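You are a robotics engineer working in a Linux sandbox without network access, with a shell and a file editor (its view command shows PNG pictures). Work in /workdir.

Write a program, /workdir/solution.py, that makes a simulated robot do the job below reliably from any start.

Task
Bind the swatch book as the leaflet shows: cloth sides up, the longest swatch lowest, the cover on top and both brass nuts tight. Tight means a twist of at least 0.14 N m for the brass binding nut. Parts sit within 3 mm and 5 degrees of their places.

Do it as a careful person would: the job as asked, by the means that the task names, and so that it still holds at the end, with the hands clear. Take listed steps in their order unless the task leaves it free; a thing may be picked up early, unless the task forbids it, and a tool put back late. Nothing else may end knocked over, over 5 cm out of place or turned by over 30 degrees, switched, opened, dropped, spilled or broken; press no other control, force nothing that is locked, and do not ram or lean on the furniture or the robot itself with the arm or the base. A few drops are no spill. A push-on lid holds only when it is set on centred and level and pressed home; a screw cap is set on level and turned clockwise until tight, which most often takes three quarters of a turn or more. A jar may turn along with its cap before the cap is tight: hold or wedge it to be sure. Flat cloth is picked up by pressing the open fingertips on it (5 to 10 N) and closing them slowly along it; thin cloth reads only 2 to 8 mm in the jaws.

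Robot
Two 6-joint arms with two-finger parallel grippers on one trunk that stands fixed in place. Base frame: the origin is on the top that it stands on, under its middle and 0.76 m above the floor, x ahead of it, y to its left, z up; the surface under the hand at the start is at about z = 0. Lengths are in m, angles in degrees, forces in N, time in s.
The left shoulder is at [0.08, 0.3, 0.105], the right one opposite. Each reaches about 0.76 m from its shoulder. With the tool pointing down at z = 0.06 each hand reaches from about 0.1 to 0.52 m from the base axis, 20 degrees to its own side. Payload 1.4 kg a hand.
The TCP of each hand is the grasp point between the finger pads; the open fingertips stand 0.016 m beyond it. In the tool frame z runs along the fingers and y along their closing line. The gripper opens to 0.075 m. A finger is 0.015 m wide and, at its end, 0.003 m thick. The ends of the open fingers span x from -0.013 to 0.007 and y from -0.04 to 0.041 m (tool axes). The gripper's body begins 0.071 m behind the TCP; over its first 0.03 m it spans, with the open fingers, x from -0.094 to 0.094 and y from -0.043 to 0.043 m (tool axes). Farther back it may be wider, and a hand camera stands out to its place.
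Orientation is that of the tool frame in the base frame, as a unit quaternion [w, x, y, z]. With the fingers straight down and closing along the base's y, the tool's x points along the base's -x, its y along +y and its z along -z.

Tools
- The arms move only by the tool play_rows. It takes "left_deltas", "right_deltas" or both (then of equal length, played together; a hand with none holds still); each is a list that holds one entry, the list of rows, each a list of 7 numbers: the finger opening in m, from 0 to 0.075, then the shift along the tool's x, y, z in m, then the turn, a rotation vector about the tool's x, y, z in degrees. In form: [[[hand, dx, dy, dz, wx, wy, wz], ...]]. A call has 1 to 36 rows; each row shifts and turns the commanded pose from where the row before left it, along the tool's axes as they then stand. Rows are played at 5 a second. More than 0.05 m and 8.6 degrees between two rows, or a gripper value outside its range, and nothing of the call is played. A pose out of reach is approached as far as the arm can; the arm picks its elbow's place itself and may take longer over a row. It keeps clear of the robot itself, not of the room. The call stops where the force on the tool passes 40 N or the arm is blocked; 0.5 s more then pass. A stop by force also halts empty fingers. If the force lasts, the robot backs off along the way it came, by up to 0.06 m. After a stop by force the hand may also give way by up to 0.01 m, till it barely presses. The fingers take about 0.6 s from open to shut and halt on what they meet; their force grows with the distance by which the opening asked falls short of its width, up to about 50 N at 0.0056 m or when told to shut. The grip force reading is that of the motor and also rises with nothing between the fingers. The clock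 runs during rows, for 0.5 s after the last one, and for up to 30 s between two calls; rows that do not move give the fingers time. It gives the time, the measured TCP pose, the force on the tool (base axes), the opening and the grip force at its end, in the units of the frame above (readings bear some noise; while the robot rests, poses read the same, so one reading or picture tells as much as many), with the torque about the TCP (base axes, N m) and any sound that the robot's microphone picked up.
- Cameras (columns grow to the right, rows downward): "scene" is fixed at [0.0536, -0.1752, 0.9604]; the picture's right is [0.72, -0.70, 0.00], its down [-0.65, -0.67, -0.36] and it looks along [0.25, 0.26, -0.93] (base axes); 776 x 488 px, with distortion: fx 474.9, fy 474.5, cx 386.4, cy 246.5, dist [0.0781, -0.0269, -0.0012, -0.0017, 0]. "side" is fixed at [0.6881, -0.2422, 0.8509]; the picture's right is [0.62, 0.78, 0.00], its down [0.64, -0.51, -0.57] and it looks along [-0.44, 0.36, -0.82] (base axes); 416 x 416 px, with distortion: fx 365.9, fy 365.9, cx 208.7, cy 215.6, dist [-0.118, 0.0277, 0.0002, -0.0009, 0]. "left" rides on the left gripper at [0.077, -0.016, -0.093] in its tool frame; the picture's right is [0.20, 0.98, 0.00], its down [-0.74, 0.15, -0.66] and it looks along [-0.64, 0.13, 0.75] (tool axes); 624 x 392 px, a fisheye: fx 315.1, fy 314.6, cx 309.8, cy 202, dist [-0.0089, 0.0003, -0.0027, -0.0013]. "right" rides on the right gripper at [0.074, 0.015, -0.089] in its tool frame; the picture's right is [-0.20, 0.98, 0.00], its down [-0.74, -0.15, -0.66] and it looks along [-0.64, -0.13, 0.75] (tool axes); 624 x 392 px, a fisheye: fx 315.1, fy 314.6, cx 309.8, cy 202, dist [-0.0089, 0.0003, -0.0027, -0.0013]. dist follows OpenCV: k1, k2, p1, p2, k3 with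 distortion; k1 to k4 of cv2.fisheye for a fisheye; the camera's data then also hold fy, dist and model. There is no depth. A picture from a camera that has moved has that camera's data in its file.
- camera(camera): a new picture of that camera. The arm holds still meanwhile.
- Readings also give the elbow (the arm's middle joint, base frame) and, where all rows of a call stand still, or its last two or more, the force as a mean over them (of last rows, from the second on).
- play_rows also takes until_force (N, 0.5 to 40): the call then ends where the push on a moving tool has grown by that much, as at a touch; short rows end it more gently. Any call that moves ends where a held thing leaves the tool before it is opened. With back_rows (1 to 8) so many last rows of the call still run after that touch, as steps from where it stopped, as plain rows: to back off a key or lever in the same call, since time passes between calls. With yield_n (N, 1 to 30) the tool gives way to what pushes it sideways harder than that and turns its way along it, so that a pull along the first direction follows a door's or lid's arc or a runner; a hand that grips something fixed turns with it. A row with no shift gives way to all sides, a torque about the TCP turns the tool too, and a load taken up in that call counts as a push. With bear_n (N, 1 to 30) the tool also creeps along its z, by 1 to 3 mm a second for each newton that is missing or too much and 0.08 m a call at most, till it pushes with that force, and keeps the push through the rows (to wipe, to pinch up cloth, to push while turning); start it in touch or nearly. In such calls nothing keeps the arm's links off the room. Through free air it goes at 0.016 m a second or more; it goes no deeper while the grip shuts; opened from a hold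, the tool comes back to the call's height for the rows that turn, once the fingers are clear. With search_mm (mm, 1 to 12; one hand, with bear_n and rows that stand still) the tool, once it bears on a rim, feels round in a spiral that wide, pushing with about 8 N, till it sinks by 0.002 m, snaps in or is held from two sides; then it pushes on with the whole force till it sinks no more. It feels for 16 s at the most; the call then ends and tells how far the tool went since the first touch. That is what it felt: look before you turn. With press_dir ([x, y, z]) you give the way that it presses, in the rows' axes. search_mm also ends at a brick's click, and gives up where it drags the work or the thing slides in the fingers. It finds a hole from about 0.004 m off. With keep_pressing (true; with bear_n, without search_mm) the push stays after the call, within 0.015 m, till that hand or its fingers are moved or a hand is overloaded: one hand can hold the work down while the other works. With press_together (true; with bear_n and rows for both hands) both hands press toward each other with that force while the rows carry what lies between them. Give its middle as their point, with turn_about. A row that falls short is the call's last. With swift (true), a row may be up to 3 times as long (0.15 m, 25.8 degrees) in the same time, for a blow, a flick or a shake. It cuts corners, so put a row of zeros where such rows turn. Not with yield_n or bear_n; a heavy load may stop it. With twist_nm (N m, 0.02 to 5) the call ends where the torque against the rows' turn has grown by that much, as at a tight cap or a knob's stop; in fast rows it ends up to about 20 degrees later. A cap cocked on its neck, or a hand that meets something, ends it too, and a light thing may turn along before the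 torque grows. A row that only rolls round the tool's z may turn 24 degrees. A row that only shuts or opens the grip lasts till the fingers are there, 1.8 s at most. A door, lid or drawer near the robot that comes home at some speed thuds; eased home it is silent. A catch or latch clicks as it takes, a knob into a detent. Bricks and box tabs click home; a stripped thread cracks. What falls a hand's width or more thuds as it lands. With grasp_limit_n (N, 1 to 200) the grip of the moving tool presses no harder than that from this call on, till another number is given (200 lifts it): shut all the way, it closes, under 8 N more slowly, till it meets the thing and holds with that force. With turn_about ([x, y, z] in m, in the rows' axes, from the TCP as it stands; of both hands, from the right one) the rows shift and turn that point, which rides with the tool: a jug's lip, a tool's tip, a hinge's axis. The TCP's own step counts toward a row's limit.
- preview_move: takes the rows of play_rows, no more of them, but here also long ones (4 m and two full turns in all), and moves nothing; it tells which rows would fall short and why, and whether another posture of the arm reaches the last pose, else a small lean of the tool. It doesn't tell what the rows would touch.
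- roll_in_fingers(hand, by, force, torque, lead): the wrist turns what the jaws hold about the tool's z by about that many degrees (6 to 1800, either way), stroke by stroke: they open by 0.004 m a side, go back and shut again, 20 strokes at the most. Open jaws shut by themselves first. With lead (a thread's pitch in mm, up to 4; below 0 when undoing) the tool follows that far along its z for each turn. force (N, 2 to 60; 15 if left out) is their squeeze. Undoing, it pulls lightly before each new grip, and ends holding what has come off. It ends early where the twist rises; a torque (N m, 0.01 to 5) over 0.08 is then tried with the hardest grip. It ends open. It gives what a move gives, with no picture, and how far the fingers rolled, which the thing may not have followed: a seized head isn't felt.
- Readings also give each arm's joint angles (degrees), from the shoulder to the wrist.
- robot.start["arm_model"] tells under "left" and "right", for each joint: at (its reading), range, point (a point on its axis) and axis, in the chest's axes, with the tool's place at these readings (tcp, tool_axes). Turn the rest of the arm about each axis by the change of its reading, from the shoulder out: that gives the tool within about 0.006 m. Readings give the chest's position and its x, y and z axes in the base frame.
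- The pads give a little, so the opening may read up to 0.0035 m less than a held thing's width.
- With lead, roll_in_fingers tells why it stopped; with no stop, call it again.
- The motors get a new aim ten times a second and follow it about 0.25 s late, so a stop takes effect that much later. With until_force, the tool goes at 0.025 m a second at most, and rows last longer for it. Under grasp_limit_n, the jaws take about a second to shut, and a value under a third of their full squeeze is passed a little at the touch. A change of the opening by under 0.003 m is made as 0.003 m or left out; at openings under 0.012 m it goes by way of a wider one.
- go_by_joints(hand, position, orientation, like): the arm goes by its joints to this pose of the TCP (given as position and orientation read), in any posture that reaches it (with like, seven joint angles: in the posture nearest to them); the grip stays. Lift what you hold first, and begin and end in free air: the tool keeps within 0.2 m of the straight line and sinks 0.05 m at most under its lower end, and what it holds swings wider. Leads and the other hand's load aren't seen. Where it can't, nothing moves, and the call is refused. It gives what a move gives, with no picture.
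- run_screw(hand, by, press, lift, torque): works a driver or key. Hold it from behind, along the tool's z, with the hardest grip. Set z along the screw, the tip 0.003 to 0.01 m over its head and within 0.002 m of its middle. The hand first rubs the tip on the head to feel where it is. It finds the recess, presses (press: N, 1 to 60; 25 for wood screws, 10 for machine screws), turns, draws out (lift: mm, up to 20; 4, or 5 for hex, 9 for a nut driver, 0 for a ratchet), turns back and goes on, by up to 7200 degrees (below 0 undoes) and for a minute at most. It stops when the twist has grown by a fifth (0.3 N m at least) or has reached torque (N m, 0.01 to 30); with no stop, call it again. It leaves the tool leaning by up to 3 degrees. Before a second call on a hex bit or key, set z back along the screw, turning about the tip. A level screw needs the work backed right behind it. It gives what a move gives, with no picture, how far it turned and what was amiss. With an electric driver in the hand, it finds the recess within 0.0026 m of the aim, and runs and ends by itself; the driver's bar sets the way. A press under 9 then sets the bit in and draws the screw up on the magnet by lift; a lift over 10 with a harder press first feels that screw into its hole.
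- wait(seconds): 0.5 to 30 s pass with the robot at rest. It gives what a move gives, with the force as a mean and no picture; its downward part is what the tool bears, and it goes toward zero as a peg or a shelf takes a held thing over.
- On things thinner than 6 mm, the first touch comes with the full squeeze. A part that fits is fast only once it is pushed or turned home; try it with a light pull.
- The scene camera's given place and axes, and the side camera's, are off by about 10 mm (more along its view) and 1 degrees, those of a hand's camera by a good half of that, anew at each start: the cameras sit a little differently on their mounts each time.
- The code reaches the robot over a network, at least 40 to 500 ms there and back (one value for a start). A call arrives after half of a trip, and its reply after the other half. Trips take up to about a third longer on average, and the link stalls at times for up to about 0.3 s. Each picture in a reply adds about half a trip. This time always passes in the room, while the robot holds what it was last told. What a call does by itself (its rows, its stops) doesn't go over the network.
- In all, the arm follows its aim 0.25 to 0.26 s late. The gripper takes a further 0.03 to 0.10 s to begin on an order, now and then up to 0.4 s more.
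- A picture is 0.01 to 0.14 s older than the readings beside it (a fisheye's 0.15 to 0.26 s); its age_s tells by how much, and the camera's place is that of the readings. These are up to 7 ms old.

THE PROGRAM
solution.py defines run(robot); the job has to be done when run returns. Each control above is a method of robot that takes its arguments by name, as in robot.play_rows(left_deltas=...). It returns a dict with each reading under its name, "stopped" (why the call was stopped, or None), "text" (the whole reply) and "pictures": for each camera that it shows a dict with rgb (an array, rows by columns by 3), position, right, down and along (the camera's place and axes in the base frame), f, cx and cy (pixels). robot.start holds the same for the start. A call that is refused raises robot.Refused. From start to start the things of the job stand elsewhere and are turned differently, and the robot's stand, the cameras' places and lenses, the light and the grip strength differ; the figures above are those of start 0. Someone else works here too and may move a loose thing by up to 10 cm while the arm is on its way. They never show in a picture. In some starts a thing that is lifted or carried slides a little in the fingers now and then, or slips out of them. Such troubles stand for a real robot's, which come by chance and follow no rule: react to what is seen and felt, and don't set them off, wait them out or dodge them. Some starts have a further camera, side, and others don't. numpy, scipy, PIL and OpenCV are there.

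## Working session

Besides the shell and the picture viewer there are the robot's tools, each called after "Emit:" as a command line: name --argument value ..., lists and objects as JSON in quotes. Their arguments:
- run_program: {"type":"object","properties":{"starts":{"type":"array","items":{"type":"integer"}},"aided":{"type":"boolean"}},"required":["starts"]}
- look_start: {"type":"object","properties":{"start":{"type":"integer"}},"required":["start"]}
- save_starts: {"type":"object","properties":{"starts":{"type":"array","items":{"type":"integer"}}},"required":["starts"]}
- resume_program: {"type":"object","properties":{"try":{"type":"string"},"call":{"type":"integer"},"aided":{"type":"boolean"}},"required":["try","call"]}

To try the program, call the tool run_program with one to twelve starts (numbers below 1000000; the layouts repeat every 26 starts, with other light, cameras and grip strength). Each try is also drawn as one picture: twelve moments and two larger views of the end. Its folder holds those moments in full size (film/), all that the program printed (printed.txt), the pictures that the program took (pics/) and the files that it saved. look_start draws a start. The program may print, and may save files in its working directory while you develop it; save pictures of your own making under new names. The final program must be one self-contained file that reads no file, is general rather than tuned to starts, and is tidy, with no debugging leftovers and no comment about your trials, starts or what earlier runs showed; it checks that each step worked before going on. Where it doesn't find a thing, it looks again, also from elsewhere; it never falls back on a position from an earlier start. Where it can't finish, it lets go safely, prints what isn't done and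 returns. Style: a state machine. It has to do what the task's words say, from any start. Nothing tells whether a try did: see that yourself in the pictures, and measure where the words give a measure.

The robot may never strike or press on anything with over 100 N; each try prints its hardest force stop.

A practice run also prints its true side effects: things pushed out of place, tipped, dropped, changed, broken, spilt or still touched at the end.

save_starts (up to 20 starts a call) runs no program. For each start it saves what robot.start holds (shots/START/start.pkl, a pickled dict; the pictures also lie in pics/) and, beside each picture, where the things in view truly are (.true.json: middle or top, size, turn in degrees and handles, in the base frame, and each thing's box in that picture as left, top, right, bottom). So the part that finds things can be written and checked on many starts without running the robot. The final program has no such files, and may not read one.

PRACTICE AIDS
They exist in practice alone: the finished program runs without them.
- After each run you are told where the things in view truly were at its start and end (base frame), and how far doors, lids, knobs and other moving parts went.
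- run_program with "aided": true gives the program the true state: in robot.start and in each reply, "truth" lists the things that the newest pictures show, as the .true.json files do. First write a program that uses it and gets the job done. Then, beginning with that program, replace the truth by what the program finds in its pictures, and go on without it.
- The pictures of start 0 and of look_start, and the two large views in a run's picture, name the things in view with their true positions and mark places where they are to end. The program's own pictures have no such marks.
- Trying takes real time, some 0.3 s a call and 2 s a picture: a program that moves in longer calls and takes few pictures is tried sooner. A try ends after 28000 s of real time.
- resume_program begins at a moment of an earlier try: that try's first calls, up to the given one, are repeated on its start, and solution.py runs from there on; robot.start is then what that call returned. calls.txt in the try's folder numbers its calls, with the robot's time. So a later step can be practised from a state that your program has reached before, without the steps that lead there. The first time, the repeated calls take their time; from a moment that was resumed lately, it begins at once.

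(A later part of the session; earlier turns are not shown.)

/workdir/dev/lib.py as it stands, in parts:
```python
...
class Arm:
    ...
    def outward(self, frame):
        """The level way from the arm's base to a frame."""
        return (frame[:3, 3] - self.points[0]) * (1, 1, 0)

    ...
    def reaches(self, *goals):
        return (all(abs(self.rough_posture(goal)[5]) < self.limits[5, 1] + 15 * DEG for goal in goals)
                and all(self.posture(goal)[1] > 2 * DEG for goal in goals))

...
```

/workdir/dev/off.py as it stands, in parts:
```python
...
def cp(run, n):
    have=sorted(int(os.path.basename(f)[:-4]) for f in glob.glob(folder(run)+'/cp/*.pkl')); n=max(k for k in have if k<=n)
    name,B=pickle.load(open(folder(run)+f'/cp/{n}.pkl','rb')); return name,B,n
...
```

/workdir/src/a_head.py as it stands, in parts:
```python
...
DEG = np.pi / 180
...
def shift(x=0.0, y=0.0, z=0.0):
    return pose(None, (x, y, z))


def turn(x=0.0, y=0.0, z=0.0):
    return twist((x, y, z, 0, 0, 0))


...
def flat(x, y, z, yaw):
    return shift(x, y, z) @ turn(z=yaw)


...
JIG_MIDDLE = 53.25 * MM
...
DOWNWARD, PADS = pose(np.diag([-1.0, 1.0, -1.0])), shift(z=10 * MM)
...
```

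```bash
cd /workdir; cat src/b_picture.py src/c_find.py; cat dev/dbg.py dev/log.py dev/off.py
```

```text
# --------------------------------------------------------------------------------------------
# Pictures, and fitting outlines to their edges
# --------------------------------------------------------------------------------------------

def camera_pose(data):
    axes = np.array([data["right"], data["down"], data["along"]]).T
    return pose(Rotation.from_matrix(axes).as_matrix(), data["position"])


@dataclass
class Fit:
    """An outline laid on a picture."""
    in_camera: np.ndarray
    information: np.ndarray
    matched: dict
    visible: dict
    score: float

    def share(self, *names):
        names = names or self.matched
        return sum(self.matched[name] for name in names) / max(1, sum(self.visible[name] for name in names))

    def count(self, *names):
        return sum(self.matched[name] for name in names or self.matched)

    def drawn_to(self, expected, doubt, size_doubt):
        """The pose, moved along the line of sight toward an expected one: size tells distance only roughly."""
        sight = np.r_[0, 0, 0, self.in_camera[:3, 3] @ self.in_camera[:3, :3]]
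        pull = np.linalg.solve(doubt, sight)
        share = pull @ untwist(inverse(expected) @ self.in_camera) / (pull @ sight + size_doubt ** -2)
        return self.in_camera @ twist(-share * sight)


class Picture:
    def __init__(self, data, eye=None):
        self.data = data
        self.eye = camera_pose(data) if eye is None else eye
        colour = cv2.cvtColor(data["rgb"].astype(np.float32) / 255, cv2.COLOR_RGB2Lab)
        self.lab = cv2.GaussianBlur(colour, (0, 0), 0.6)
        self.lens = np.zeros(colour.shape[:2], np.uint8)
        self.lens[2:-2, 2:-2] = 1
        if data.get("model") == "fisheye":
            rows, columns = np.indices(self.lens.shape)
            self.lens[np.hypot(columns - data["cx"], rows - data["cy"]) > 0.98 * data["f"]] = 0
        self.clear = self.lens.copy()

    def project(self, points):
        """Pixels of points that are given in the camera's frame."""
        x, y, z = np.moveaxis(points, -1, 0)
        k = np.r_[self.data.get("dist", ()), np.zeros(5)]
        if self.data.get("model") == "fisheye":
            radius = np.hypot(x, y) + 1e-12
            angle = np.minimum(np.arctan2(radius, z), 1.5)
            scale = angle * np.polyval([k[3], k[2], k[1], k[0], 1], angle ** 2) / radius
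            u, v = x * scale, y * scale
        else:
            x, y = (np.clip(value / np.maximum(z, 1e-6), -1.2, 1.2) for value in (x, y))
            square = x * x + y * y
            scale = np.polyval([k[4], k[1], k[0], 1], square)
            u = x * scale + 2 * k[2] * x * y + k[3] * (square + 2 * x * x)
            v = y * scale + k[2] * (square + 2 * y * y) + 2 * k[3] * x * y
        return np.stack([self.data["f"] * u + self.data["cx"],
                         self.data.get("fy", self.data["f"]) * v + self.data["cy"]], -1)

    def reach(self, in_camera, length):
        """How many pixels this length spans at a thing's place."""
        return max(3.0, self.data["f"] * length / np.linalg.norm(in_camera[:3, 3]))

    @staticmethod
    def sample(image, pixels, method=cv2.INTER_LINEAR):
        grid = np.asarray(pixels, np.float32)
        values = cv2.remap(image, grid.reshape(len(grid), -1, 2), None, method)
        return values.reshape(grid.shape[:-1] + image.shape[2:])

    def without(self, *bodies, mask=None):
        """The mask of usable pixels, less these convex bodies (points in the camera's frame)."""
        mask = (self.clear if mask is None else mask).copy()
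        for body in bodies:
            hull = cv2.convexHull(self.project(body).round().astype(np.int32))
            cv2.fillConvexPoly(mask, hull, 0)
            cv2.polylines(mask, [hull], True, 0, 5)
        return mask

    def directions(self, points, tangents):
        pixels = self.project(points)
        along = self.project(points + 1e-4 * tangents) - pixels
        along /= np.linalg.norm(along, axis=-1, keepdims=True) + 1e-12
        return pixels, along, np.stack([-along[..., 1], along[..., 0]], -1)

    def nearest_edges(self, points, tangents, reach, mask):
        """For each outline point, the best colour edge within `reach` pixels across the outline."""
        pixels, along, across = self.directions(points, tangents)
        steps = np.arange(-reach - 1, reach + 1.01, 0.5)
        grid = pixels[:, None] + steps[None, :, None] * across[:, None]
        profile = sum(self.sample(self.lab, grid + side * along[:, None], cv2.INTER_CUBIC) for side in (-1, 0, 1)) / 3
        slope = np.linalg.norm(profile[:, 2:] - profile[:, :-2], axis=2)
        steps, before, here, after = steps[2:-2], slope[:, :-2], slope[:, 1:-1], slope[:, 2:]
        usable = self.sample(mask, grid[:, 2:-2], cv2.INTER_NEAREST) > 0
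        peaks = usable & (here >= before) & (here >= after) & (here > 1.5)
        score = peaks * np.sqrt(here) * np.exp(-0.5 * (steps / (0.8 * reach)) ** 2)
        best = (np.arange(len(points)), score.argmax(1))
        bend = before[best] - 2 * here[best] + after[best] - 1e-6
        offset = steps[best[1]] + 0.25 * (before[best] - after[best]) / bend
        visible = usable[:, len(steps) // 2]
        return pixels + offset[:, None] * across, across, visible & (score[best] > 0), visible, here[best]

    def fit(self, outline, guess, doubt, reach=6, mask=None, start=None):
        """Refine a thing's pose in the camera's frame; `doubt` is the guess's covariance."""
        mask = self.clear if mask is None else mask
        prior = np.linalg.inv(doubt)
        found = guess if start is None else start
        for width in [wide for wide in (14, 10, 8, 6, 5, 4, 3, 3) if wide <= reach] + [2, 2, 2]:
            runs = outline(inverse(found)[:3, 3])
            points, tangents = np.hsplit(np.vstack(list(runs.values())), 2)
            edges, across, met, visible, strength = self.nearest_edges(
                carry(found, points), tangents @ found[:3, :3].T, width, mask)
            trust = met * strength ** 2 / (strength ** 2 + 9) / (0.5 * width) ** 2
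            for _ in range(3):
                seen = carry(found, points)
                pixels = self.project(seen)
                error = np.sum((pixels - edges) * across, 1)
                pull = np.stack([np.sum((self.project(seen + 1e-6 * axis) - pixels) * across, 1) / 1e-6
                                 for axis in found[:3, :3].T], 1)
                jacobian = np.hstack([np.cross(points, pull), pull])
                weight = trust / (1 + (error / (0.25 * width)) ** 2)
                information = jacobian.T @ (jacobian * weight[:, None])
                gradient = jacobian.T @ (weight * error) + prior @ untwist(inverse(guess) @ found)
                found = found @ twist(-np.linalg.solve(information + prior, gradient))
        names = np.repeat(list(runs), [len(run) for run in runs.values()])
        close = met & (np.abs(error) < 0.8)
        return Fit(found, information, {name: int(close[names == name].sum()) for name in runs},
                   {name: int(visible[names == name].sum()) for name in runs},
                   np.sum(close * strength / (strength + 8)))

    def best_shift(self, outline, guess, axes, extent, step, mask=None):
        """The guess, moved over a grid along two of its axes to where edges support it best."""
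        mask = self.clear if mask is None else mask
        points, tangents = np.hsplit(np.vstack(list(outline(inverse(guess)[:3, 3]).values())), 2)
        steps = np.arange(-extent, extent + step / 2, step)
        offsets = np.stack(np.meshgrid(steps, steps), -1).reshape(-1, 2) @ np.asarray(axes)
        pixels, _, across = self.directions(carry(guess, points + offsets[:, None]), tangents @ guess[:3, :3].T)
        soft = cv2.GaussianBlur(self.lab, (0, 0), 1.0)
        contrast = np.linalg.norm(self.sample(soft, pixels + 1.5 * across) - self.sample(soft, pixels - 1.5 * across), axis=2)
        support = np.where(self.sample(mask, pixels, cv2.INTER_NEAREST) > 0, contrast / (contrast + 8), 0.2)
        return guess @ shift(*offsets[support.sum(1).argmax()])


# --------------------------------------------------------------------------------------------
# Finding things anywhere on the bench
# --------------------------------------------------------------------------------------------

class LevelView:
    """A picture spread out on a level plane, as maps of edge strength for twelve directions."""
    CELL, DIRECTIONS, MARGIN, UNSEEN = 2 * MM, 12, 90, 0.15

    def __init__(self, picture, height):
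        self.height = height
        xs, ys = (np.arange(low, high, self.CELL / 2) for low, high in BENCH)
        grid = np.stack(np.broadcast_arrays(xs[:, None], ys[None, :], height), -1)
        pixels = picture.project(carry(inverse(picture.eye), grid))
        lab = cv2.pyrDown(picture.sample(picture.lab, pixels))
        clear = picture.sample(picture.clear, pixels, cv2.INTER_NEAREST)[::2, ::2]
        clear = cv2.erode(np.ascontiguousarray(clear), np.ones((5, 5), np.uint8))
        left, top, self.columns, self.rows = cv2.boundingRect(clear)
        self.corner = np.array([xs[2 * top], ys[2 * left]])
        window = np.s_[top:top + self.rows, left:left + self.columns]
        by_x, by_y = (slope[window] for slope in np.gradient(lab, axis=(0, 1)))
        angles = np.arange(self.DIRECTIONS) * np.pi / self.DIRECTIONS
        slopes = [np.linalg.norm(by_y * np.cos(angle) - by_x * np.sin(angle), axis=2) for angle in angles]
        self.maps = []
        for index, across in enumerate(slopes):
            edge = np.maximum(across - slopes[index - self.DIRECTIONS // 2], 0)
            edge = np.where(clear[window] > 0, edge / (edge + 2.5), self.UNSEEN)
            self.maps.append(np.pad(edge.astype(np.float32), self.MARGIN, constant_values=self.UNSEEN))

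    def support(self, run, yaw):
        """For each cell, the mean edge strength along a run that is laid there with this yaw."""
        axes = turn(z=yaw)[:2, :2].T
        cells = (run[:, :2] @ axes / self.CELL).round().astype(int) + self.MARGIN
        directions = ((np.arctan2(run[:, 4], run[:, 3]) + yaw) * self.DIRECTIONS / np.pi).round().astype(int)
        total = np.zeros((self.rows, self.columns), np.float32)
        for (row, column), direction in zip(cells, directions % self.DIRECTIONS):
            total += self.maps[direction][row:row + self.rows, column:column + self.columns]
        return total / len(run)

    def search(self, runs, yaws, count):
        """The poses at which all runs of an outline are best supported, the best first."""
        if not self.rows:
            return []
        best, best_yaw = np.zeros((2, self.rows, self.columns), np.float32)
        for yaw in yaws:
            score = np.prod([self.support(run, yaw) for run in runs], axis=0)
            best_yaw[score > best] = yaw
            best = np.maximum(best, score)
        best **= 1 / len(runs)
        peaks = np.argwhere((best >= cv2.dilate(best, np.ones((9, 9), np.uint8))) & (best > 1.8 * self.UNSEEN))
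        peaks = sorted(map(tuple, peaks), key=lambda peak: -best[peak])[:count]
        return [flat(*(self.corner + self.CELL * np.array(peak)), self.height, float(best_yaw[peak])) for peak in peaks]


class Face:
    """The top face of a thing, straightened out of a picture. Its coordinates are millimetres."""

    def __init__(self, picture, in_camera, x_range, y_range):
        self.x, self.y = np.meshgrid(np.arange(*x_range), np.arange(*y_range))
        pixels = picture.project(carry(in_camera, np.stack([self.x, self.y, 0 * self.x], -1) * MM))
        self.lab = cv2.GaussianBlur(picture.sample(picture.lab, pixels), (0, 0), 0.8)
        self.usable = picture.sample(picture.clear, pixels, cv2.INTER_NEAREST) > 0

    def difference(self, region):
        """How far each sample's colour is from the colour of this region."""
        return np.linalg.norm(self.lab - np.median(self.lab[region], axis=0), axis=2)

    def unevenness(self, region):
        """How far this region's colours stray from one colour, or else from a smooth shading."""
        x, y, colours = self.x[region], self.y[region], self.lab[region]
        terms = np.c_[np.ones(len(x)), x, y, x * x, x * y, y * y]
        shading = terms @ np.linalg.lstsq(terms, colours, rcond=None)[0]
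        return min(np.percentile(np.linalg.norm(colours - smooth, axis=1), 80) for smooth in (np.median(colours, axis=0), shading))

    def has_hole(self, x):
        distance = np.hypot(self.x - x / MM, self.y) * MM
        ring = (distance > HOLE_RADIUS + 2.5 * MM) & (distance < HOLE_RADIUS + 5.5 * MM)
        difference = self.difference(ring)
        return difference[distance < 0.7 * HOLE_RADIUS].max() > 1.75 * np.percentile(difference[ring], 75) + 1

    def cloth_end(self, low, high):
        """Where the cloth's colour stops in two lanes beside the middle line; NaN if that is hidden."""
        lanes = (np.abs(self.y[:, 0]) >= low) & (np.abs(self.y[:, 0]) < high)
        usable = self.usable[lanes]
        colours = (self.lab[lanes] * usable[..., None]).sum(0) / (usable.sum(0)[:, None] + 1e-6)
        for index in np.flatnonzero(self.x[0, 4:-9] > 40):
            if usable[:, index + 8].mean() < 0.3:
                break
            change = colours[index + 8] - colours[index]
            shading = colours[index] - colours[index - 8]
            if min(np.linalg.norm(change), np.linalg.norm(change - shading)) > 9:
                steps = np.linalg.norm(np.diff(colours[index + 3:index + 13], axis=0), axis=1)
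                return (self.x[0, index + 3 + steps.argmax()] + 0.5) * MM
        return np.nan


@dataclass(eq=False)
class Spot:
    """A sight of a loose part. A nut's length is 0, that of a plate with a hidden end NaN."""
    length: float
    frame: np.ndarray
    distance: float

    def mismatch(self, part):
        if np.isnan(self.length):
            return 10 * MM if part.length else np.inf
        error = abs(self.length - part.length)
        return error if error < (5.5 * MM if self.distance < 0.28 else 14 * MM) else np.inf

    def footprint(self):
        if self.length == 0:
            return carry(self.frame, Nut.footprint)
        return carry(self.frame, patch((SPINE, SPINE + np.fmin(self.length, LENGTHS[0])), WIDTH / 2))


def find_jig(picture):
    """The best fit of the jig, with the book's back in it, or None."""
    from_above = jig_outline(np.array([JIG_MIDDLE, 0, 1]))
    runs = [run[::2] for name in ("inner", "outer") for run in np.split(from_above[name], (32, 72))]
    fits = []
    for height in (-0.012, 0.009, 0.03):
        for frame in LevelView(picture, height).search(runs, np.arange(0, 180, 3) * DEG, 2):
            for yaw in (0, np.pi):
                guess = inverse(picture.eye) @ frame @ flat(JIG_MIDDLE, 0, -BACK_TOP, yaw) @ shift(-JIG_MIDDLE)
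                fits.append(picture.fit(lambda eye: jig_outline(eye) | posts_outline(BACK_TOP, (0, 1), eye),
                                        guess, ROUGHLY, picture.reach(guess, 3 * MM)))
    fits = [fit for fit in fits if min(fit.share("inner"), fit.share("outer")) > 0.65 and fit.count() > 150
            and max(fit.count("post 0"), fit.count("post 1")) > 24]
    return max(fits, key=Fit.count, default=None)


def find_plates(picture, height):
    hole_end = partial(plate_outline, LENGTHS[-1], with_end=False)
    runs = [run[::2] for run in hole_end(None).values()]
    for frame in LevelView(picture, height).search(runs, np.arange(0, 360, 3) * DEG, 14):
        guess = inverse(picture.eye) @ frame
        fit = picture.fit(hole_end, guess, ROUGHLY, picture.reach(guess, 3 * MM))
        face = Face(picture, fit.in_camera, (-45, 165), (-26, 27))
        cloth = (np.abs(face.x) < 33) & (face.y > -12) & (face.y < 23)
        shares = fit.share("near"), fit.share("far"), fit.share("spine")
        if (min(shares) > 0.3 and np.mean(shares) > 0.62 and face.unevenness(cloth) < 14
                and all(face.has_hole(x) for x in HOLES)):
            end = np.fmin(face.cloth_end(19, 24), face.cloth_end(0, 13) + LABEL)
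            yield Spot(end - SPINE, picture.eye @ fit.in_camera, np.linalg.norm(fit.in_camera[:3, 3]))


def find_nuts(picture, height):
    rim, bore = arc((0, 0, 0), NUT_RADIUS, 24), arc((0, 0, 0), NUT_BORE, 8)
    for frame in LevelView(picture, height).search([*np.split(rim, 3), bore], [0], 8):
        guess = inverse(picture.eye) @ frame
        fit = picture.fit(nut_outline, guess, ROUGHLY, picture.reach(guess, 2 * MM))
        face = Face(picture, fit.in_camera, (-17, 18), (-17, 18))
        radius = np.hypot(face.x, face.y)
        top, around = (radius > 4.5) & (radius < 9), (radius > 13) & (radius < 16)
        lightness = face.lab[..., 0]
        if (fit.share("rim") > 0.84 and fit.share("bore") > 0.45
                and lightness[radius < 2].min() < np.percentile(lightness[top], 25) - 4
                and np.percentile(face.difference(top)[around], 30) > 22):
            yield Spot(0.0, picture.eye @ fit.in_camera, np.linalg.norm(fit.in_camera[:3, 3]))



import pickle, time, sys, os
np.set_printoptions(precision=2, suppress=True, linewidth=200)
LOG = sys.stdout if os.environ.get('REPLAY') else open('log.txt', 'w', buffering=1)
def say(*a): print(*a, file=LOG)
def show(T): v = untwist(T); return f"[{v[3]*1e3:.1f} {v[4]*1e3:.1f} {v[5]*1e3:.1f} | {np.degrees(v[0]):.1f} {np.degrees(v[1]):.1f} {np.degrees(v[2]):.1f}]"
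def where(T): return f"({T[0,3]*1e3:.1f} {T[1,3]*1e3:.1f} {T[2,3]*1e3:.1f} yaw {np.degrees(yaw_of(T)):.1f} tilt {np.degrees(T[0,2]):.1f} {np.degrees(T[1,2]):.1f})"
def shares(f): return ' '.join(f"{k}:{f.matched[k]}/{f.visible[k]}" for k in f.matched)
def overlay(name, picture, *items, k=2):
    im = cv2.resize(picture.data['rgb'][..., ::-1], None, fx=k, fy=k, interpolation=cv2.INTER_CUBIC)
    for (outline, T), col in zip(items, ((0,255,0),(255,0,255),(255,255,0),(0,0,255))*9):
        X = np.vstack(list(outline(inverse(T)[:3,3]).values()))[:, :3]
        for u in picture.project(carry(T, X)):
            x, y = ((u+.5)*k-.5).round().astype(int); im[max(y,0):max(y+2,0), max(x,0):max(x+2,0)] = col
    cv2.imwrite(name+'.jpg', im)
def extra(r):
    return [x for x in r['text'].split('\n') if not any(x.startswith(k) for k in ('t:','left_','right_','chest','taken','left joints','right joints'))]
def true_of(robot, key, camera='left'):
    r = robot.camera(camera=camera); return [(x['centre'], x['yaw'], x['tilt']) for x in r.get('truth', []) if key in x['name']]


# ---- dev logging
import copy, os
STATES = 'prepare locate_jig survey choose approach grasp set_down line_up thread lay_down inspect press start_nut wind_back run_down tighten check_nut revisit_nut recover finish'.split()
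RECORD = None
MOST_SETBACKS = 5
class Proxy:
    def __init__(s, robot, n=0): s.r, s.n, s.start, s.Refused, s.t, s.truth, s.pics, s._p = robot, n, robot.start, robot.Refused, 0, [], 0, 0
    def __getattr__(s, name):
        def call(**k):
            s.n += 1; r = getattr(s.r, name)(**k); s.t = r.get('t', s.t)
            if RECORD: pickle.dump((s.n, name, {a: b for a, b in k.items() if 'deltas' not in a}, {**r, 'pictures': {c: {**p, 'rgb': None} for c, p in r.get('pictures', {}).items()}}), RECORD); RECORD.flush()
            if name == 'camera': s.truth = r.get('truth', [])
            elif name == 'preview_move': s.previews = getattr(s, '_p', 0) + 1; s._p = s.previews
            elif r['stopped'] or [x for x in extra(r) if x.strip()]: say('    !', s.n, name, {a: b for a, b in k.items() if 'deltas' not in a}, ' / '.join(extra(r))[:300])
            return r
        return call
def checkpoint(B, name):
    robot = B.robot; B.robot = None
    for a in B.arms.values(): a.robot = None; a.reply = {k: v for k, v in a.reply.items() if k not in ('pictures', 'arm_model')}
    os.makedirs('cp', exist_ok=True); pickle.dump((name, B), open(f'cp/{robot.n}.pkl', 'wb'))
    B.robot = robot
    for a in B.arms.values(): a.robot = robot
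def wrap(cls, name, before=None, after=None):
    if not hasattr(cls, name): return
    f = getattr(cls, name)
    def g(self, *a, **k):
        if before: before(self, *a)
        try: r = f(self, *a, **k)
        except Setback as e:
            if name in STATES and after is None and before is not clear: say('  SETBACK', e)
            raise
        if after: after(self, r, *a)
        return r
    g.__name__ = name; setattr(cls, name, g)
def enter(name):
    def before(B):
        say(f"{B.robot.t:6.1f} #{B.robot.n} {name} [{len(B.done)}] {B.arm.side}")
        if not os.environ.get('REPLAY'): checkpoint(B, name)
    return before
for n in STATES: wrap(Binder, n, enter(n))
def truly(B):
    out = []
    for x in B.robot.truth:
        if B.todo and (B.part.length and abs(x['size'][0] - B.part.length) < .002 and 'swatch' in x['name'] or not B.part.length and 'binding nut' in x['name']):
            out.append(f"TRUE({x['centre'][0]*1e3:.0f} {x['centre'][1]*1e3:.0f} {x['centre'][2]*1e3:.0f} yaw {x['yaw']:.0f} tilt {x['tilt']})")
    return ' '.join(out)
def mid(B, T): return where(T @ shift(B.part.middle, 0, -B.part.height / 2))
LAST = {}
wrap(Picture, 'fit', None, lambda p, r, *a: LAST.setdefault('fits', []).append(r) if len(LAST.get('fits', [])) < 500 else None)
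def clear(*a): LAST['fits'] = []
def best(): return max(LAST['fits'], key=lambda f: f.score)
wrap(Binder, 'notice', None, lambda B, r, *a: say('    seen', ' '.join(f"{s.length*1e3:.0f}@({s.frame[0,3]*1e3:.0f},{s.frame[1,3]*1e3:.0f},{s.frame[2,3]*1e3:.0f},{np.degrees(yaw_of(s.frame)):.0f})" for s in r)))
wrap(Binder, 'plan_for', None, lambda B, r, *a: say('    plan', r.arm.side, where(r.frame), 'SR'[int(r.grip[0,0] > 0)], round(np.degrees(np.arcsin(-r.grip[2,0]))), '' if r.direct else 'via stopover', f'over {overreach(r.arm, r.tool)*1e3:.0f}'))
wrap(Binder, 'measure', clear, lambda B, r, *a: say('    measure', mid(B, r), shares(best()), truly(B)))
wrap(Binder, 'measure_held', clear, lambda B, r, p: say('    held', '' if r else 'NOT SEEN', show(B.plan.grip @ B.held @ shift(B.part.middle) @ shift(-B.part.middle)), 'at', show(inverse(B.book() @ B.part.seat) @ B.arm.tool @ B.held), shares(best()), f"op {B.arm.opening*1e3:.1f}", truly(B)))
wrap(Binder, 'see_book', clear, lambda B, r, *a: say('    book', where(B.arm.jig), 'back', show(B.back), shares(LAST['fits'][0]), '|', shares(LAST['fits'][1]) if len(LAST['fits']) in (2, 4) else '', '|', shares(max(LAST['fits'][-2:], key=lambda f: f.score)), truly_back(B)))
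def truly_back(B): return ' '.join(f"BACK({x['centre'][0]*1e3:.0f} {x['centre'][1]*1e3:.0f} yaw {x['yaw']:.0f})" for x in B.robot.truth if 'book back' in x['name'])
wrap(Arm, 'settle', None, lambda A, r, goal, *a: say('    settled', show(inverse(goal) @ A.tool), 'trim', np.degrees(A.trim)))
_tick = Binder.tick_off
def tick(B):
    say('    DONE', B.part.name); return _tick(B)
Binder.tick_off = tick
wrap(Binder, 'lies_flat', clear, lambda B, r, p: say('    flat', r, shares(best()), show(inverse(B.book() @ B.part.seat) @ p.eye @ best().in_camera), truly(B)))
def turned(B, r, *a):
    A = B.arm; say('    turned', A.stopped, f'{B.turns:.2f}', where(inverse(B.book() @ B.part.seat) @ B.nut), f'j6 {np.degrees(A.joints[5]):.0f}', 'F', A.force, 'M', A.reply[f'{A.side}_wrist_torque'], f'op {A.opening*1e3:.1f}', A.reply[f'{A.side}_grip_force'])
wrap(Binder, 'turn_nut', None, turned)
wrap(Binder, 'see_nut', clear, lambda B, r, *a: say('    nut', r, where(inverse(B.book() @ B.part.seat) @ B.nut), 'in hand', (inverse(B.arm.tool) @ B.nut)[:3, 3] * 1e3, shares(best()), truly(B)))
import types
_m = sys.modules['sol'] = types.ModuleType('sol')
for _n in 'Binder Arm Plate Nut Plan Spot Fit Picture plate_outline'.split():
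    globals()[_n].__module__ = 'sol'; setattr(_m, _n, globals()[_n])
RESUME = None
def run(robot):
    global RECORD
    if not os.environ.get('REPLAY'):
        RECORD = open('replies.pkl', 'wb'); pickle.dump((0, 'start', {}, robot.start), RECORD)
    if RESUME:
        name, B = pickle.load(open(RESUME, 'rb')); B.robot = Proxy(robot, int(os.path.basename(RESUME)[:-4]))
        for a in B.arms.values(): a.robot = B.robot
        B.prepare = getattr(B, name)
        _cp = checkpoint
        def first():
            del B.prepare; return getattr(B, name)
        B.prepare = first
    else: B = Binder(Proxy(robot))
    B.run(); say('END', B.robot.t, B.robot.n, 'previews', B.robot._p, 'todo', len(B.todo))
"""offline access to a run: exec the library + dev logging, load checkpoints, replay replies"""
import os, sys, glob, json, pickle
os.environ['REPLAY']='1'
exec(compile(''.join(open(f).read() for f in sorted(glob.glob('/workdir/src/*.py'))+['/workdir/dev/dbg.py','/workdir/dev/log.py']),'lib_all','exec'))
def folder(run): return glob.glob(f'/workdir/runs/{run}*')[0] if not os.path.isdir(f'/workdir/runs/{run}') else f'/workdir/runs/{run}'
def cp(run, n):
    have=sorted(int(os.path.basename(f)[:-4]) for f in glob.glob(folder(run)+'/cp/*.pkl')); n=max(k for k in have if k<=n)
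    name,B=pickle.load(open(folder(run)+f'/cp/{n}.pkl','rb')); return name,B,n
def pic(run, file, B, opening=.075):
    d=json.load(open(folder(run)+f'/pics/{file}.json')); d['rgb']=cv2.imread(folder(run)+f'/pics/{file}.png')[...,::-1].copy()
    side=file.split('_')[1]
    if side not in B.arms: return Picture(d)
    a=B.arms[side]; read=camera_pose(d)@inverse(a.nominal_mount); a.joints=a.solve(read,a.posture(read)[0],a.chain)[0]; a.opening=opening; B.arm=a
    return a.picture_from(d)
class Replay:
    class Refused(Exception): pass
    def __init__(s, run, n=0):
        s.dir=folder(run); f=open(s.dir+'/replies.pkl','rb'); s.R=[]
        try:
            while True: s.R.append(pickle.load(f))
        except EOFError: pass
        s.start=s.R.pop(0)[3]; files=[f for f in sorted(glob.glob(s.dir+'/pics/*.png')) if not os.path.basename(f).startswith('000')]
        cams=[r for r in s.R if r[1]=='camera']; s.files={r[0]:f for r,f in zip(cams,files)}; s.seek(n)
    def seek(s,n): s.i=sum(r[0]<=n for r in s.R)
    def __getattr__(s, name):
        def call(**k):
            if s.i>=len(s.R): raise SystemExit('replay ended')
            n,what,args,r=s.R[s.i]
            if name=='camera':
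                while what!='camera':
                    for a in s.B.arms.values(): a.take(r)
                    s.i+=1; n,what,args,r=s.R[s.i]
                s.i+=1; c=args['camera']
                if c!=k['camera']: raise SystemExit(f'replay diverged at {n}')
                return {**r,'pictures':{c:{**r['pictures'][c],'rgb':cv2.imread(s.files[n])[...,::-1].copy()}}}
            if what=='camera': return [x for x in s.R[:s.i] if x[1]!='camera'][-1][3]
            s.i+=1; return r
        return call
def resume(run, n=None):
    if n is None: R=Replay(run); B=Binder(Proxy(R)); R.B=B; return B.prepare,B
    name,B,n=cp(run,n); R=Replay(run,n); R.B=B; B.robot=Proxy(R,n)
    for a in B.arms.values(): a.robot=B.robot
    return getattr(B,name),B
def steps(state, count):
    for _ in range(count):
        state=state()
        if not state: break
    return state
def at(run, n):
    """Binder and picture of camera call n"""
    R=Replay(run); n=min(x[0] for x in R.R if x[0]>=n and x[1]=='camera'); name,B,k=cp(run,n-1); B.robot=Proxy(R,n)
    for a in B.arms.values():
        a.robot=B.robot; last=[x for x in R.R if x[0]<n and x[1]!='camera']
        if last: a.take(last[-1][3])
    _,_,args,r=[x for x in R.R if x[0]==n][0]; c=args['camera']; d={**r['pictures'][c],'rgb':cv2.imread(R.files[n])[...,::-1].copy()}; B.robot.truth=r.get('truth',[])
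    if c not in B.arms: return B,Picture(d)
    B.arm=B.arms[c]; return B,B.arm.picture_from(d)
def view(p,*items,name='a',k=2):
    overlay('/tmp/ov',p,*items,k=k); cv2.imwrite(f'/workdir/v/{name}.png',cv2.imread('/tmp/ov.jpg'))
def bank(*patterns, states=None):
    for f in sorted(f for p in patterns for f in glob.glob(f'/workdir/dev/bank/{p}.pkl')):
        for e in pickle.load(open(f,'rb')):
            if states is None or e['state'] in states: yield e
def opened(e):
    a=pickle.loads(e['arm']); return a,a.picture_from({**e['data'],'rgb':cv2.imread(e['file'])[...,::-1].copy()})
```

```bash
cd /workdir; cp -r src /tmp/src_016; cat dev/ed.py; cat dev/plan1.py; cat > dev/t23.py <<'E'
exec(open('/workdir/dev/off.py').read())
name,B,n=cp('016_start27',5)
class R: pass
for jy in (.01,.06,.11,.16,.19):
  for side,arm in B.arms.items():
    jig=flat(.28,jy,0,-np.pi/2); out=[]
    for yaw in (0,35,-35,180,215,145):
        ok=[]
        for pitch in (0,-12,12,-24,24):
            view=jig@flat(JIG_MIDDLE,0,0,yaw*DEG)@DOWNWARD@turn(y=pitch*DEG)@shift(.083,0,-.11)
            if arm.reaches(view): ok.append(f"{pitch}({view[2,3]*1e3:.0f},{np.linalg.norm(arm.outward(view))*1e3:.0f})")
        out.append(f"{yaw}: "+' '.join(ok))
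    print(jy,side,' | '.join(out))
E
python3 dev/t23.py
```

```text
def sub(path, old, new, count=1):
    s=open(path).read(); assert s.count(old)==count,(path,old,s.count(old)); open(path,'w').write(s.replace(old,new))
A,P,C,D,E_,F,L='src/a_head.py','src/b_picture.py','src/c_find.py','src/d_arm.py','src/e_parts.py','src/f_binder.py','dev/log.py'
def between(path, start, end, new):
    s=open(path).read(); i=s.index(start); j=s.index(end,i+1); open(path,'w').write(s[:i]+new+s[j:])
import sys,pickle,time; sys.path.insert(0,'/workdir/dev')
from lib import *
from base import load, truth
S=np.array([[0,63,-58,70],[-21,-15,-58,119],[94,-20,-108,73],[-38,13,-57,121],[96,-23,-70,61]])*MM
class R:
    Refused=KeyError; n=0
    def preview_move(s,**k):
        s.n+=1; assert len(k['left_deltas'][0])==len(k['right_deltas'][0])<=36
        for key,(rows,) in k.items():
            s.most=max(getattr(s,'most',0),len(rows)); s.turn=max(getattr(s,'turn',0),sum(np.linalg.norm(r[4:]) for r in rows))
            a=s.B.arms[key[:-7]]; T=a.command; m=(1,1 if a.side=='left' else -1,1)
            for r in rows:
                T0=T; T1=T@twist(np.r_[np.radians(r[4:]),r[1:4]])
                for sh in (.5,1):
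                    T=blend(T0,T1,sh); C=carry(T,S[:,:3]*m)-[*a.points[0,:2],0]; C[:,2]=np.maximum(C[:,2]-.106,0)
                    if (np.linalg.norm(C,axis=1)<S[:,3]+.002).any(): return {'text':'would meet'}
                    H=carry(T,HAND)
                    if np.hypot(H[:,0],H[:,1]).min()<.03 or np.hypot(H[:,0]-.06,H[:,1]+a.points[0,1]).min()<.08: return {'text':'would meet'}
        return {'text':'ok'}
order='blue beige green yellow red grey teal orange cover'.split()
for s in map(int,sys.argv[1:]):
    T=truth(s); r=R(); r.start=load(s); B=r.B=Binder(r); t0=time.time()
    f=find_jig(p:=Picture(r.start['pictures']['scene'])); jy=(p.eye@f.in_camera)[1,3]-JIG_MIDDLE if f else .11
    jy={25:.01,11:.11}.get(s, .19 if s in (17,18,23) else .06 if jy<.1 else .16)
    for a in B.arms.values(): a.first_jig=flat(.28,jy+JIG_MIDDLE,0,-90*DEG); a.joints=a.parked.copy(); a.command=a.chain(a.parked)[0]
    P=[]
    for n in order:
        x=[x for x in T if (n+' canvas' in x['name'] or n=='cover' and 'book cover' in x['name'])]
        P.append(Spot(x[0]['size'][0],flat(*x[0]['centre'][:2],.017,x[0]['yaw']*DEG)@shift(-x[0]['size'][0]/2-SPINE),.2) if x else None)
    P+=[Spot(0.0,flat(*x['centre'][:2],.014,0),.2) for x in T if 'binding nut' in x['name']]
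    B.spots=[x for x in P if x]; out=[]
    for sp in P:
        if sp:
            try:
                pl=B.plan_for(sp.frame); g=pl.grip; B.arm=pl.arm
                if sp.length:
                    o=pl.arm.side[0]+'SR'[int(g[0,0]>0)]+f"{np.degrees(np.arcsin(-g[2,0])):.0f}".replace('-0','0'); B.rests.append(carry(sp.frame@shift(B.part.middle),patch((-.04,.04),.042)))
                    off=(g@shift(z=FINGERTIP))[0,3]-B.part.middle
                    if abs(off)>.001: o+=f"@{off*1e3:.0f}"
                else: o=pl.arm.side[0]+f"{np.degrees(yaw_of(pl.frame)):.0f}p{np.degrees(np.arcsin(-g[2,0])):.0f}/{len(sweep(pl.arm,B.book(pl.arm)@B.part.seat,inverse(g)))}"
                if overreach(pl.arm,pl.tool)>0: o+=f"!{overreach(pl.arm,pl.tool)*1e3:.0f}"
                if not pl.direct:
                    so=next(B.stopovers(pl.arm,inverse(g),True),None)
                    o+='>NONE' if so is None else f">{(so@shift(B.part.middle))[0,3]:.2f},{(so@shift(B.part.middle))[1,3]:.2f},{np.degrees(yaw_of(so)):.0f}"
            except Setback as e: o='X'
            B.spots=[x for x in B.spots if x is not sp]
        else: o='?'
        out.append(o.ljust(4)); B.tick_off()
    print('%2d %.2f'%(s,jy),'|'.join(out),f"{time.time()-t0:.0f}s pv{r.n} {r.most} {r.turn:.0f}",flush=True)
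0.01 left 0: 0(110,341) -12(90,325) -24(67,313) | 35: 0(110,325) -12(90,304) -24(67,287) | -35: 0(110,384) -12(90,381) -24(67,379) | 180:  | 215:  | 145: 12(125,433) 24(134,420)
0.01 right 0:  | 35: 0(110,368) 12(125,357) 24(134,347) | -35:  | 180: 0(110,280) -12(90,268) 12(125,296) -24(67,259) | 215: 0(110,328) -12(90,328) 12(125,329) -24(67,330) | 145: 0(110,256) -12(90,235) -24(67,219)
0.06 left 0: 0(110,304) -12(90,290) -24(67,280) | 35: 0(110,284) -12(90,263) -24(67,246) | -35: 0(110,350) -12(90,349) 12(125,353) -24(67,349) | 180:  | 215:  | 145: 0(110,400) 12(125,389) 24(134,377)
0.06 right 0:  | 35: 0(110,413) 12(125,401) 24(134,389) | -35:  | 180: 0(110,314) -12(90,299) -24(67,288) | 215: 0(110,359) -12(90,357) 12(125,363) -24(67,356) | 145: 0(110,295) -12(90,274) -24(67,257)
0.11 left 0: 0(110,272) -12(90,260) 12(125,287) -24(67,252) | 35: 0(110,246) -12(90,225) -24(67,209) | -35: 0(110,320) -12(90,321) 12(125,320) -24(67,323) 24(134,322) | 180:  | 215:  | 145: 0(110,356) 12(125,346) 24(134,336)
0.11 right 0:  | 35: 12(125,446) 24(134,433) | -35:  | 180: 0(110,351) -12(90,335) -24(67,323) | 215: 0(110,394) -12(90,390) -24(67,388) | 145: 0(110,336) -12(90,315) -24(67,299)
0.16 left 0: 0(110,246) -12(90,237) 12(125,258) -24(67,232) | 35: 0(110,213) -12(90,193) 12(125,237) -24(67,178) | -35: 0(110,296) -12(90,300) 12(125,292) -24(67,304) 24(134,291) | 180:  | 215:  | 145: 0(110,313) -12(90,321) 12(125,305) 24(134,298)
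0.16 right 0:  | 35: 12(125,491) 24(134,477) | -35:  | 180: 0(110,392) -12(90,374) -24(67,361) | 215: -12(90,426) -24(67,423) | 145: 0(110,380) -12(90,359) -24(67,343)
0.19 left 0: 0(110,234) -12(90,228) 12(125,244) -24(67,224) | 35: 0(110,197) -12(90,178) 12(125,219) -24(67,164) | -35: 0(110,284) -12(90,290) 12(125,279) 24(134,275) | 180: 24(134,294) | 215:  | 145: 0(110,288) -12(90,296) 12(125,282) 24(134,277)
0.19 right 0:  | 35: 24(134,505) | -35:  | 180: -12(90,399) -24(67,385) | 215: -12(90,449) -24(67,445) | 145: -12(90,386) -24(67,370)
```

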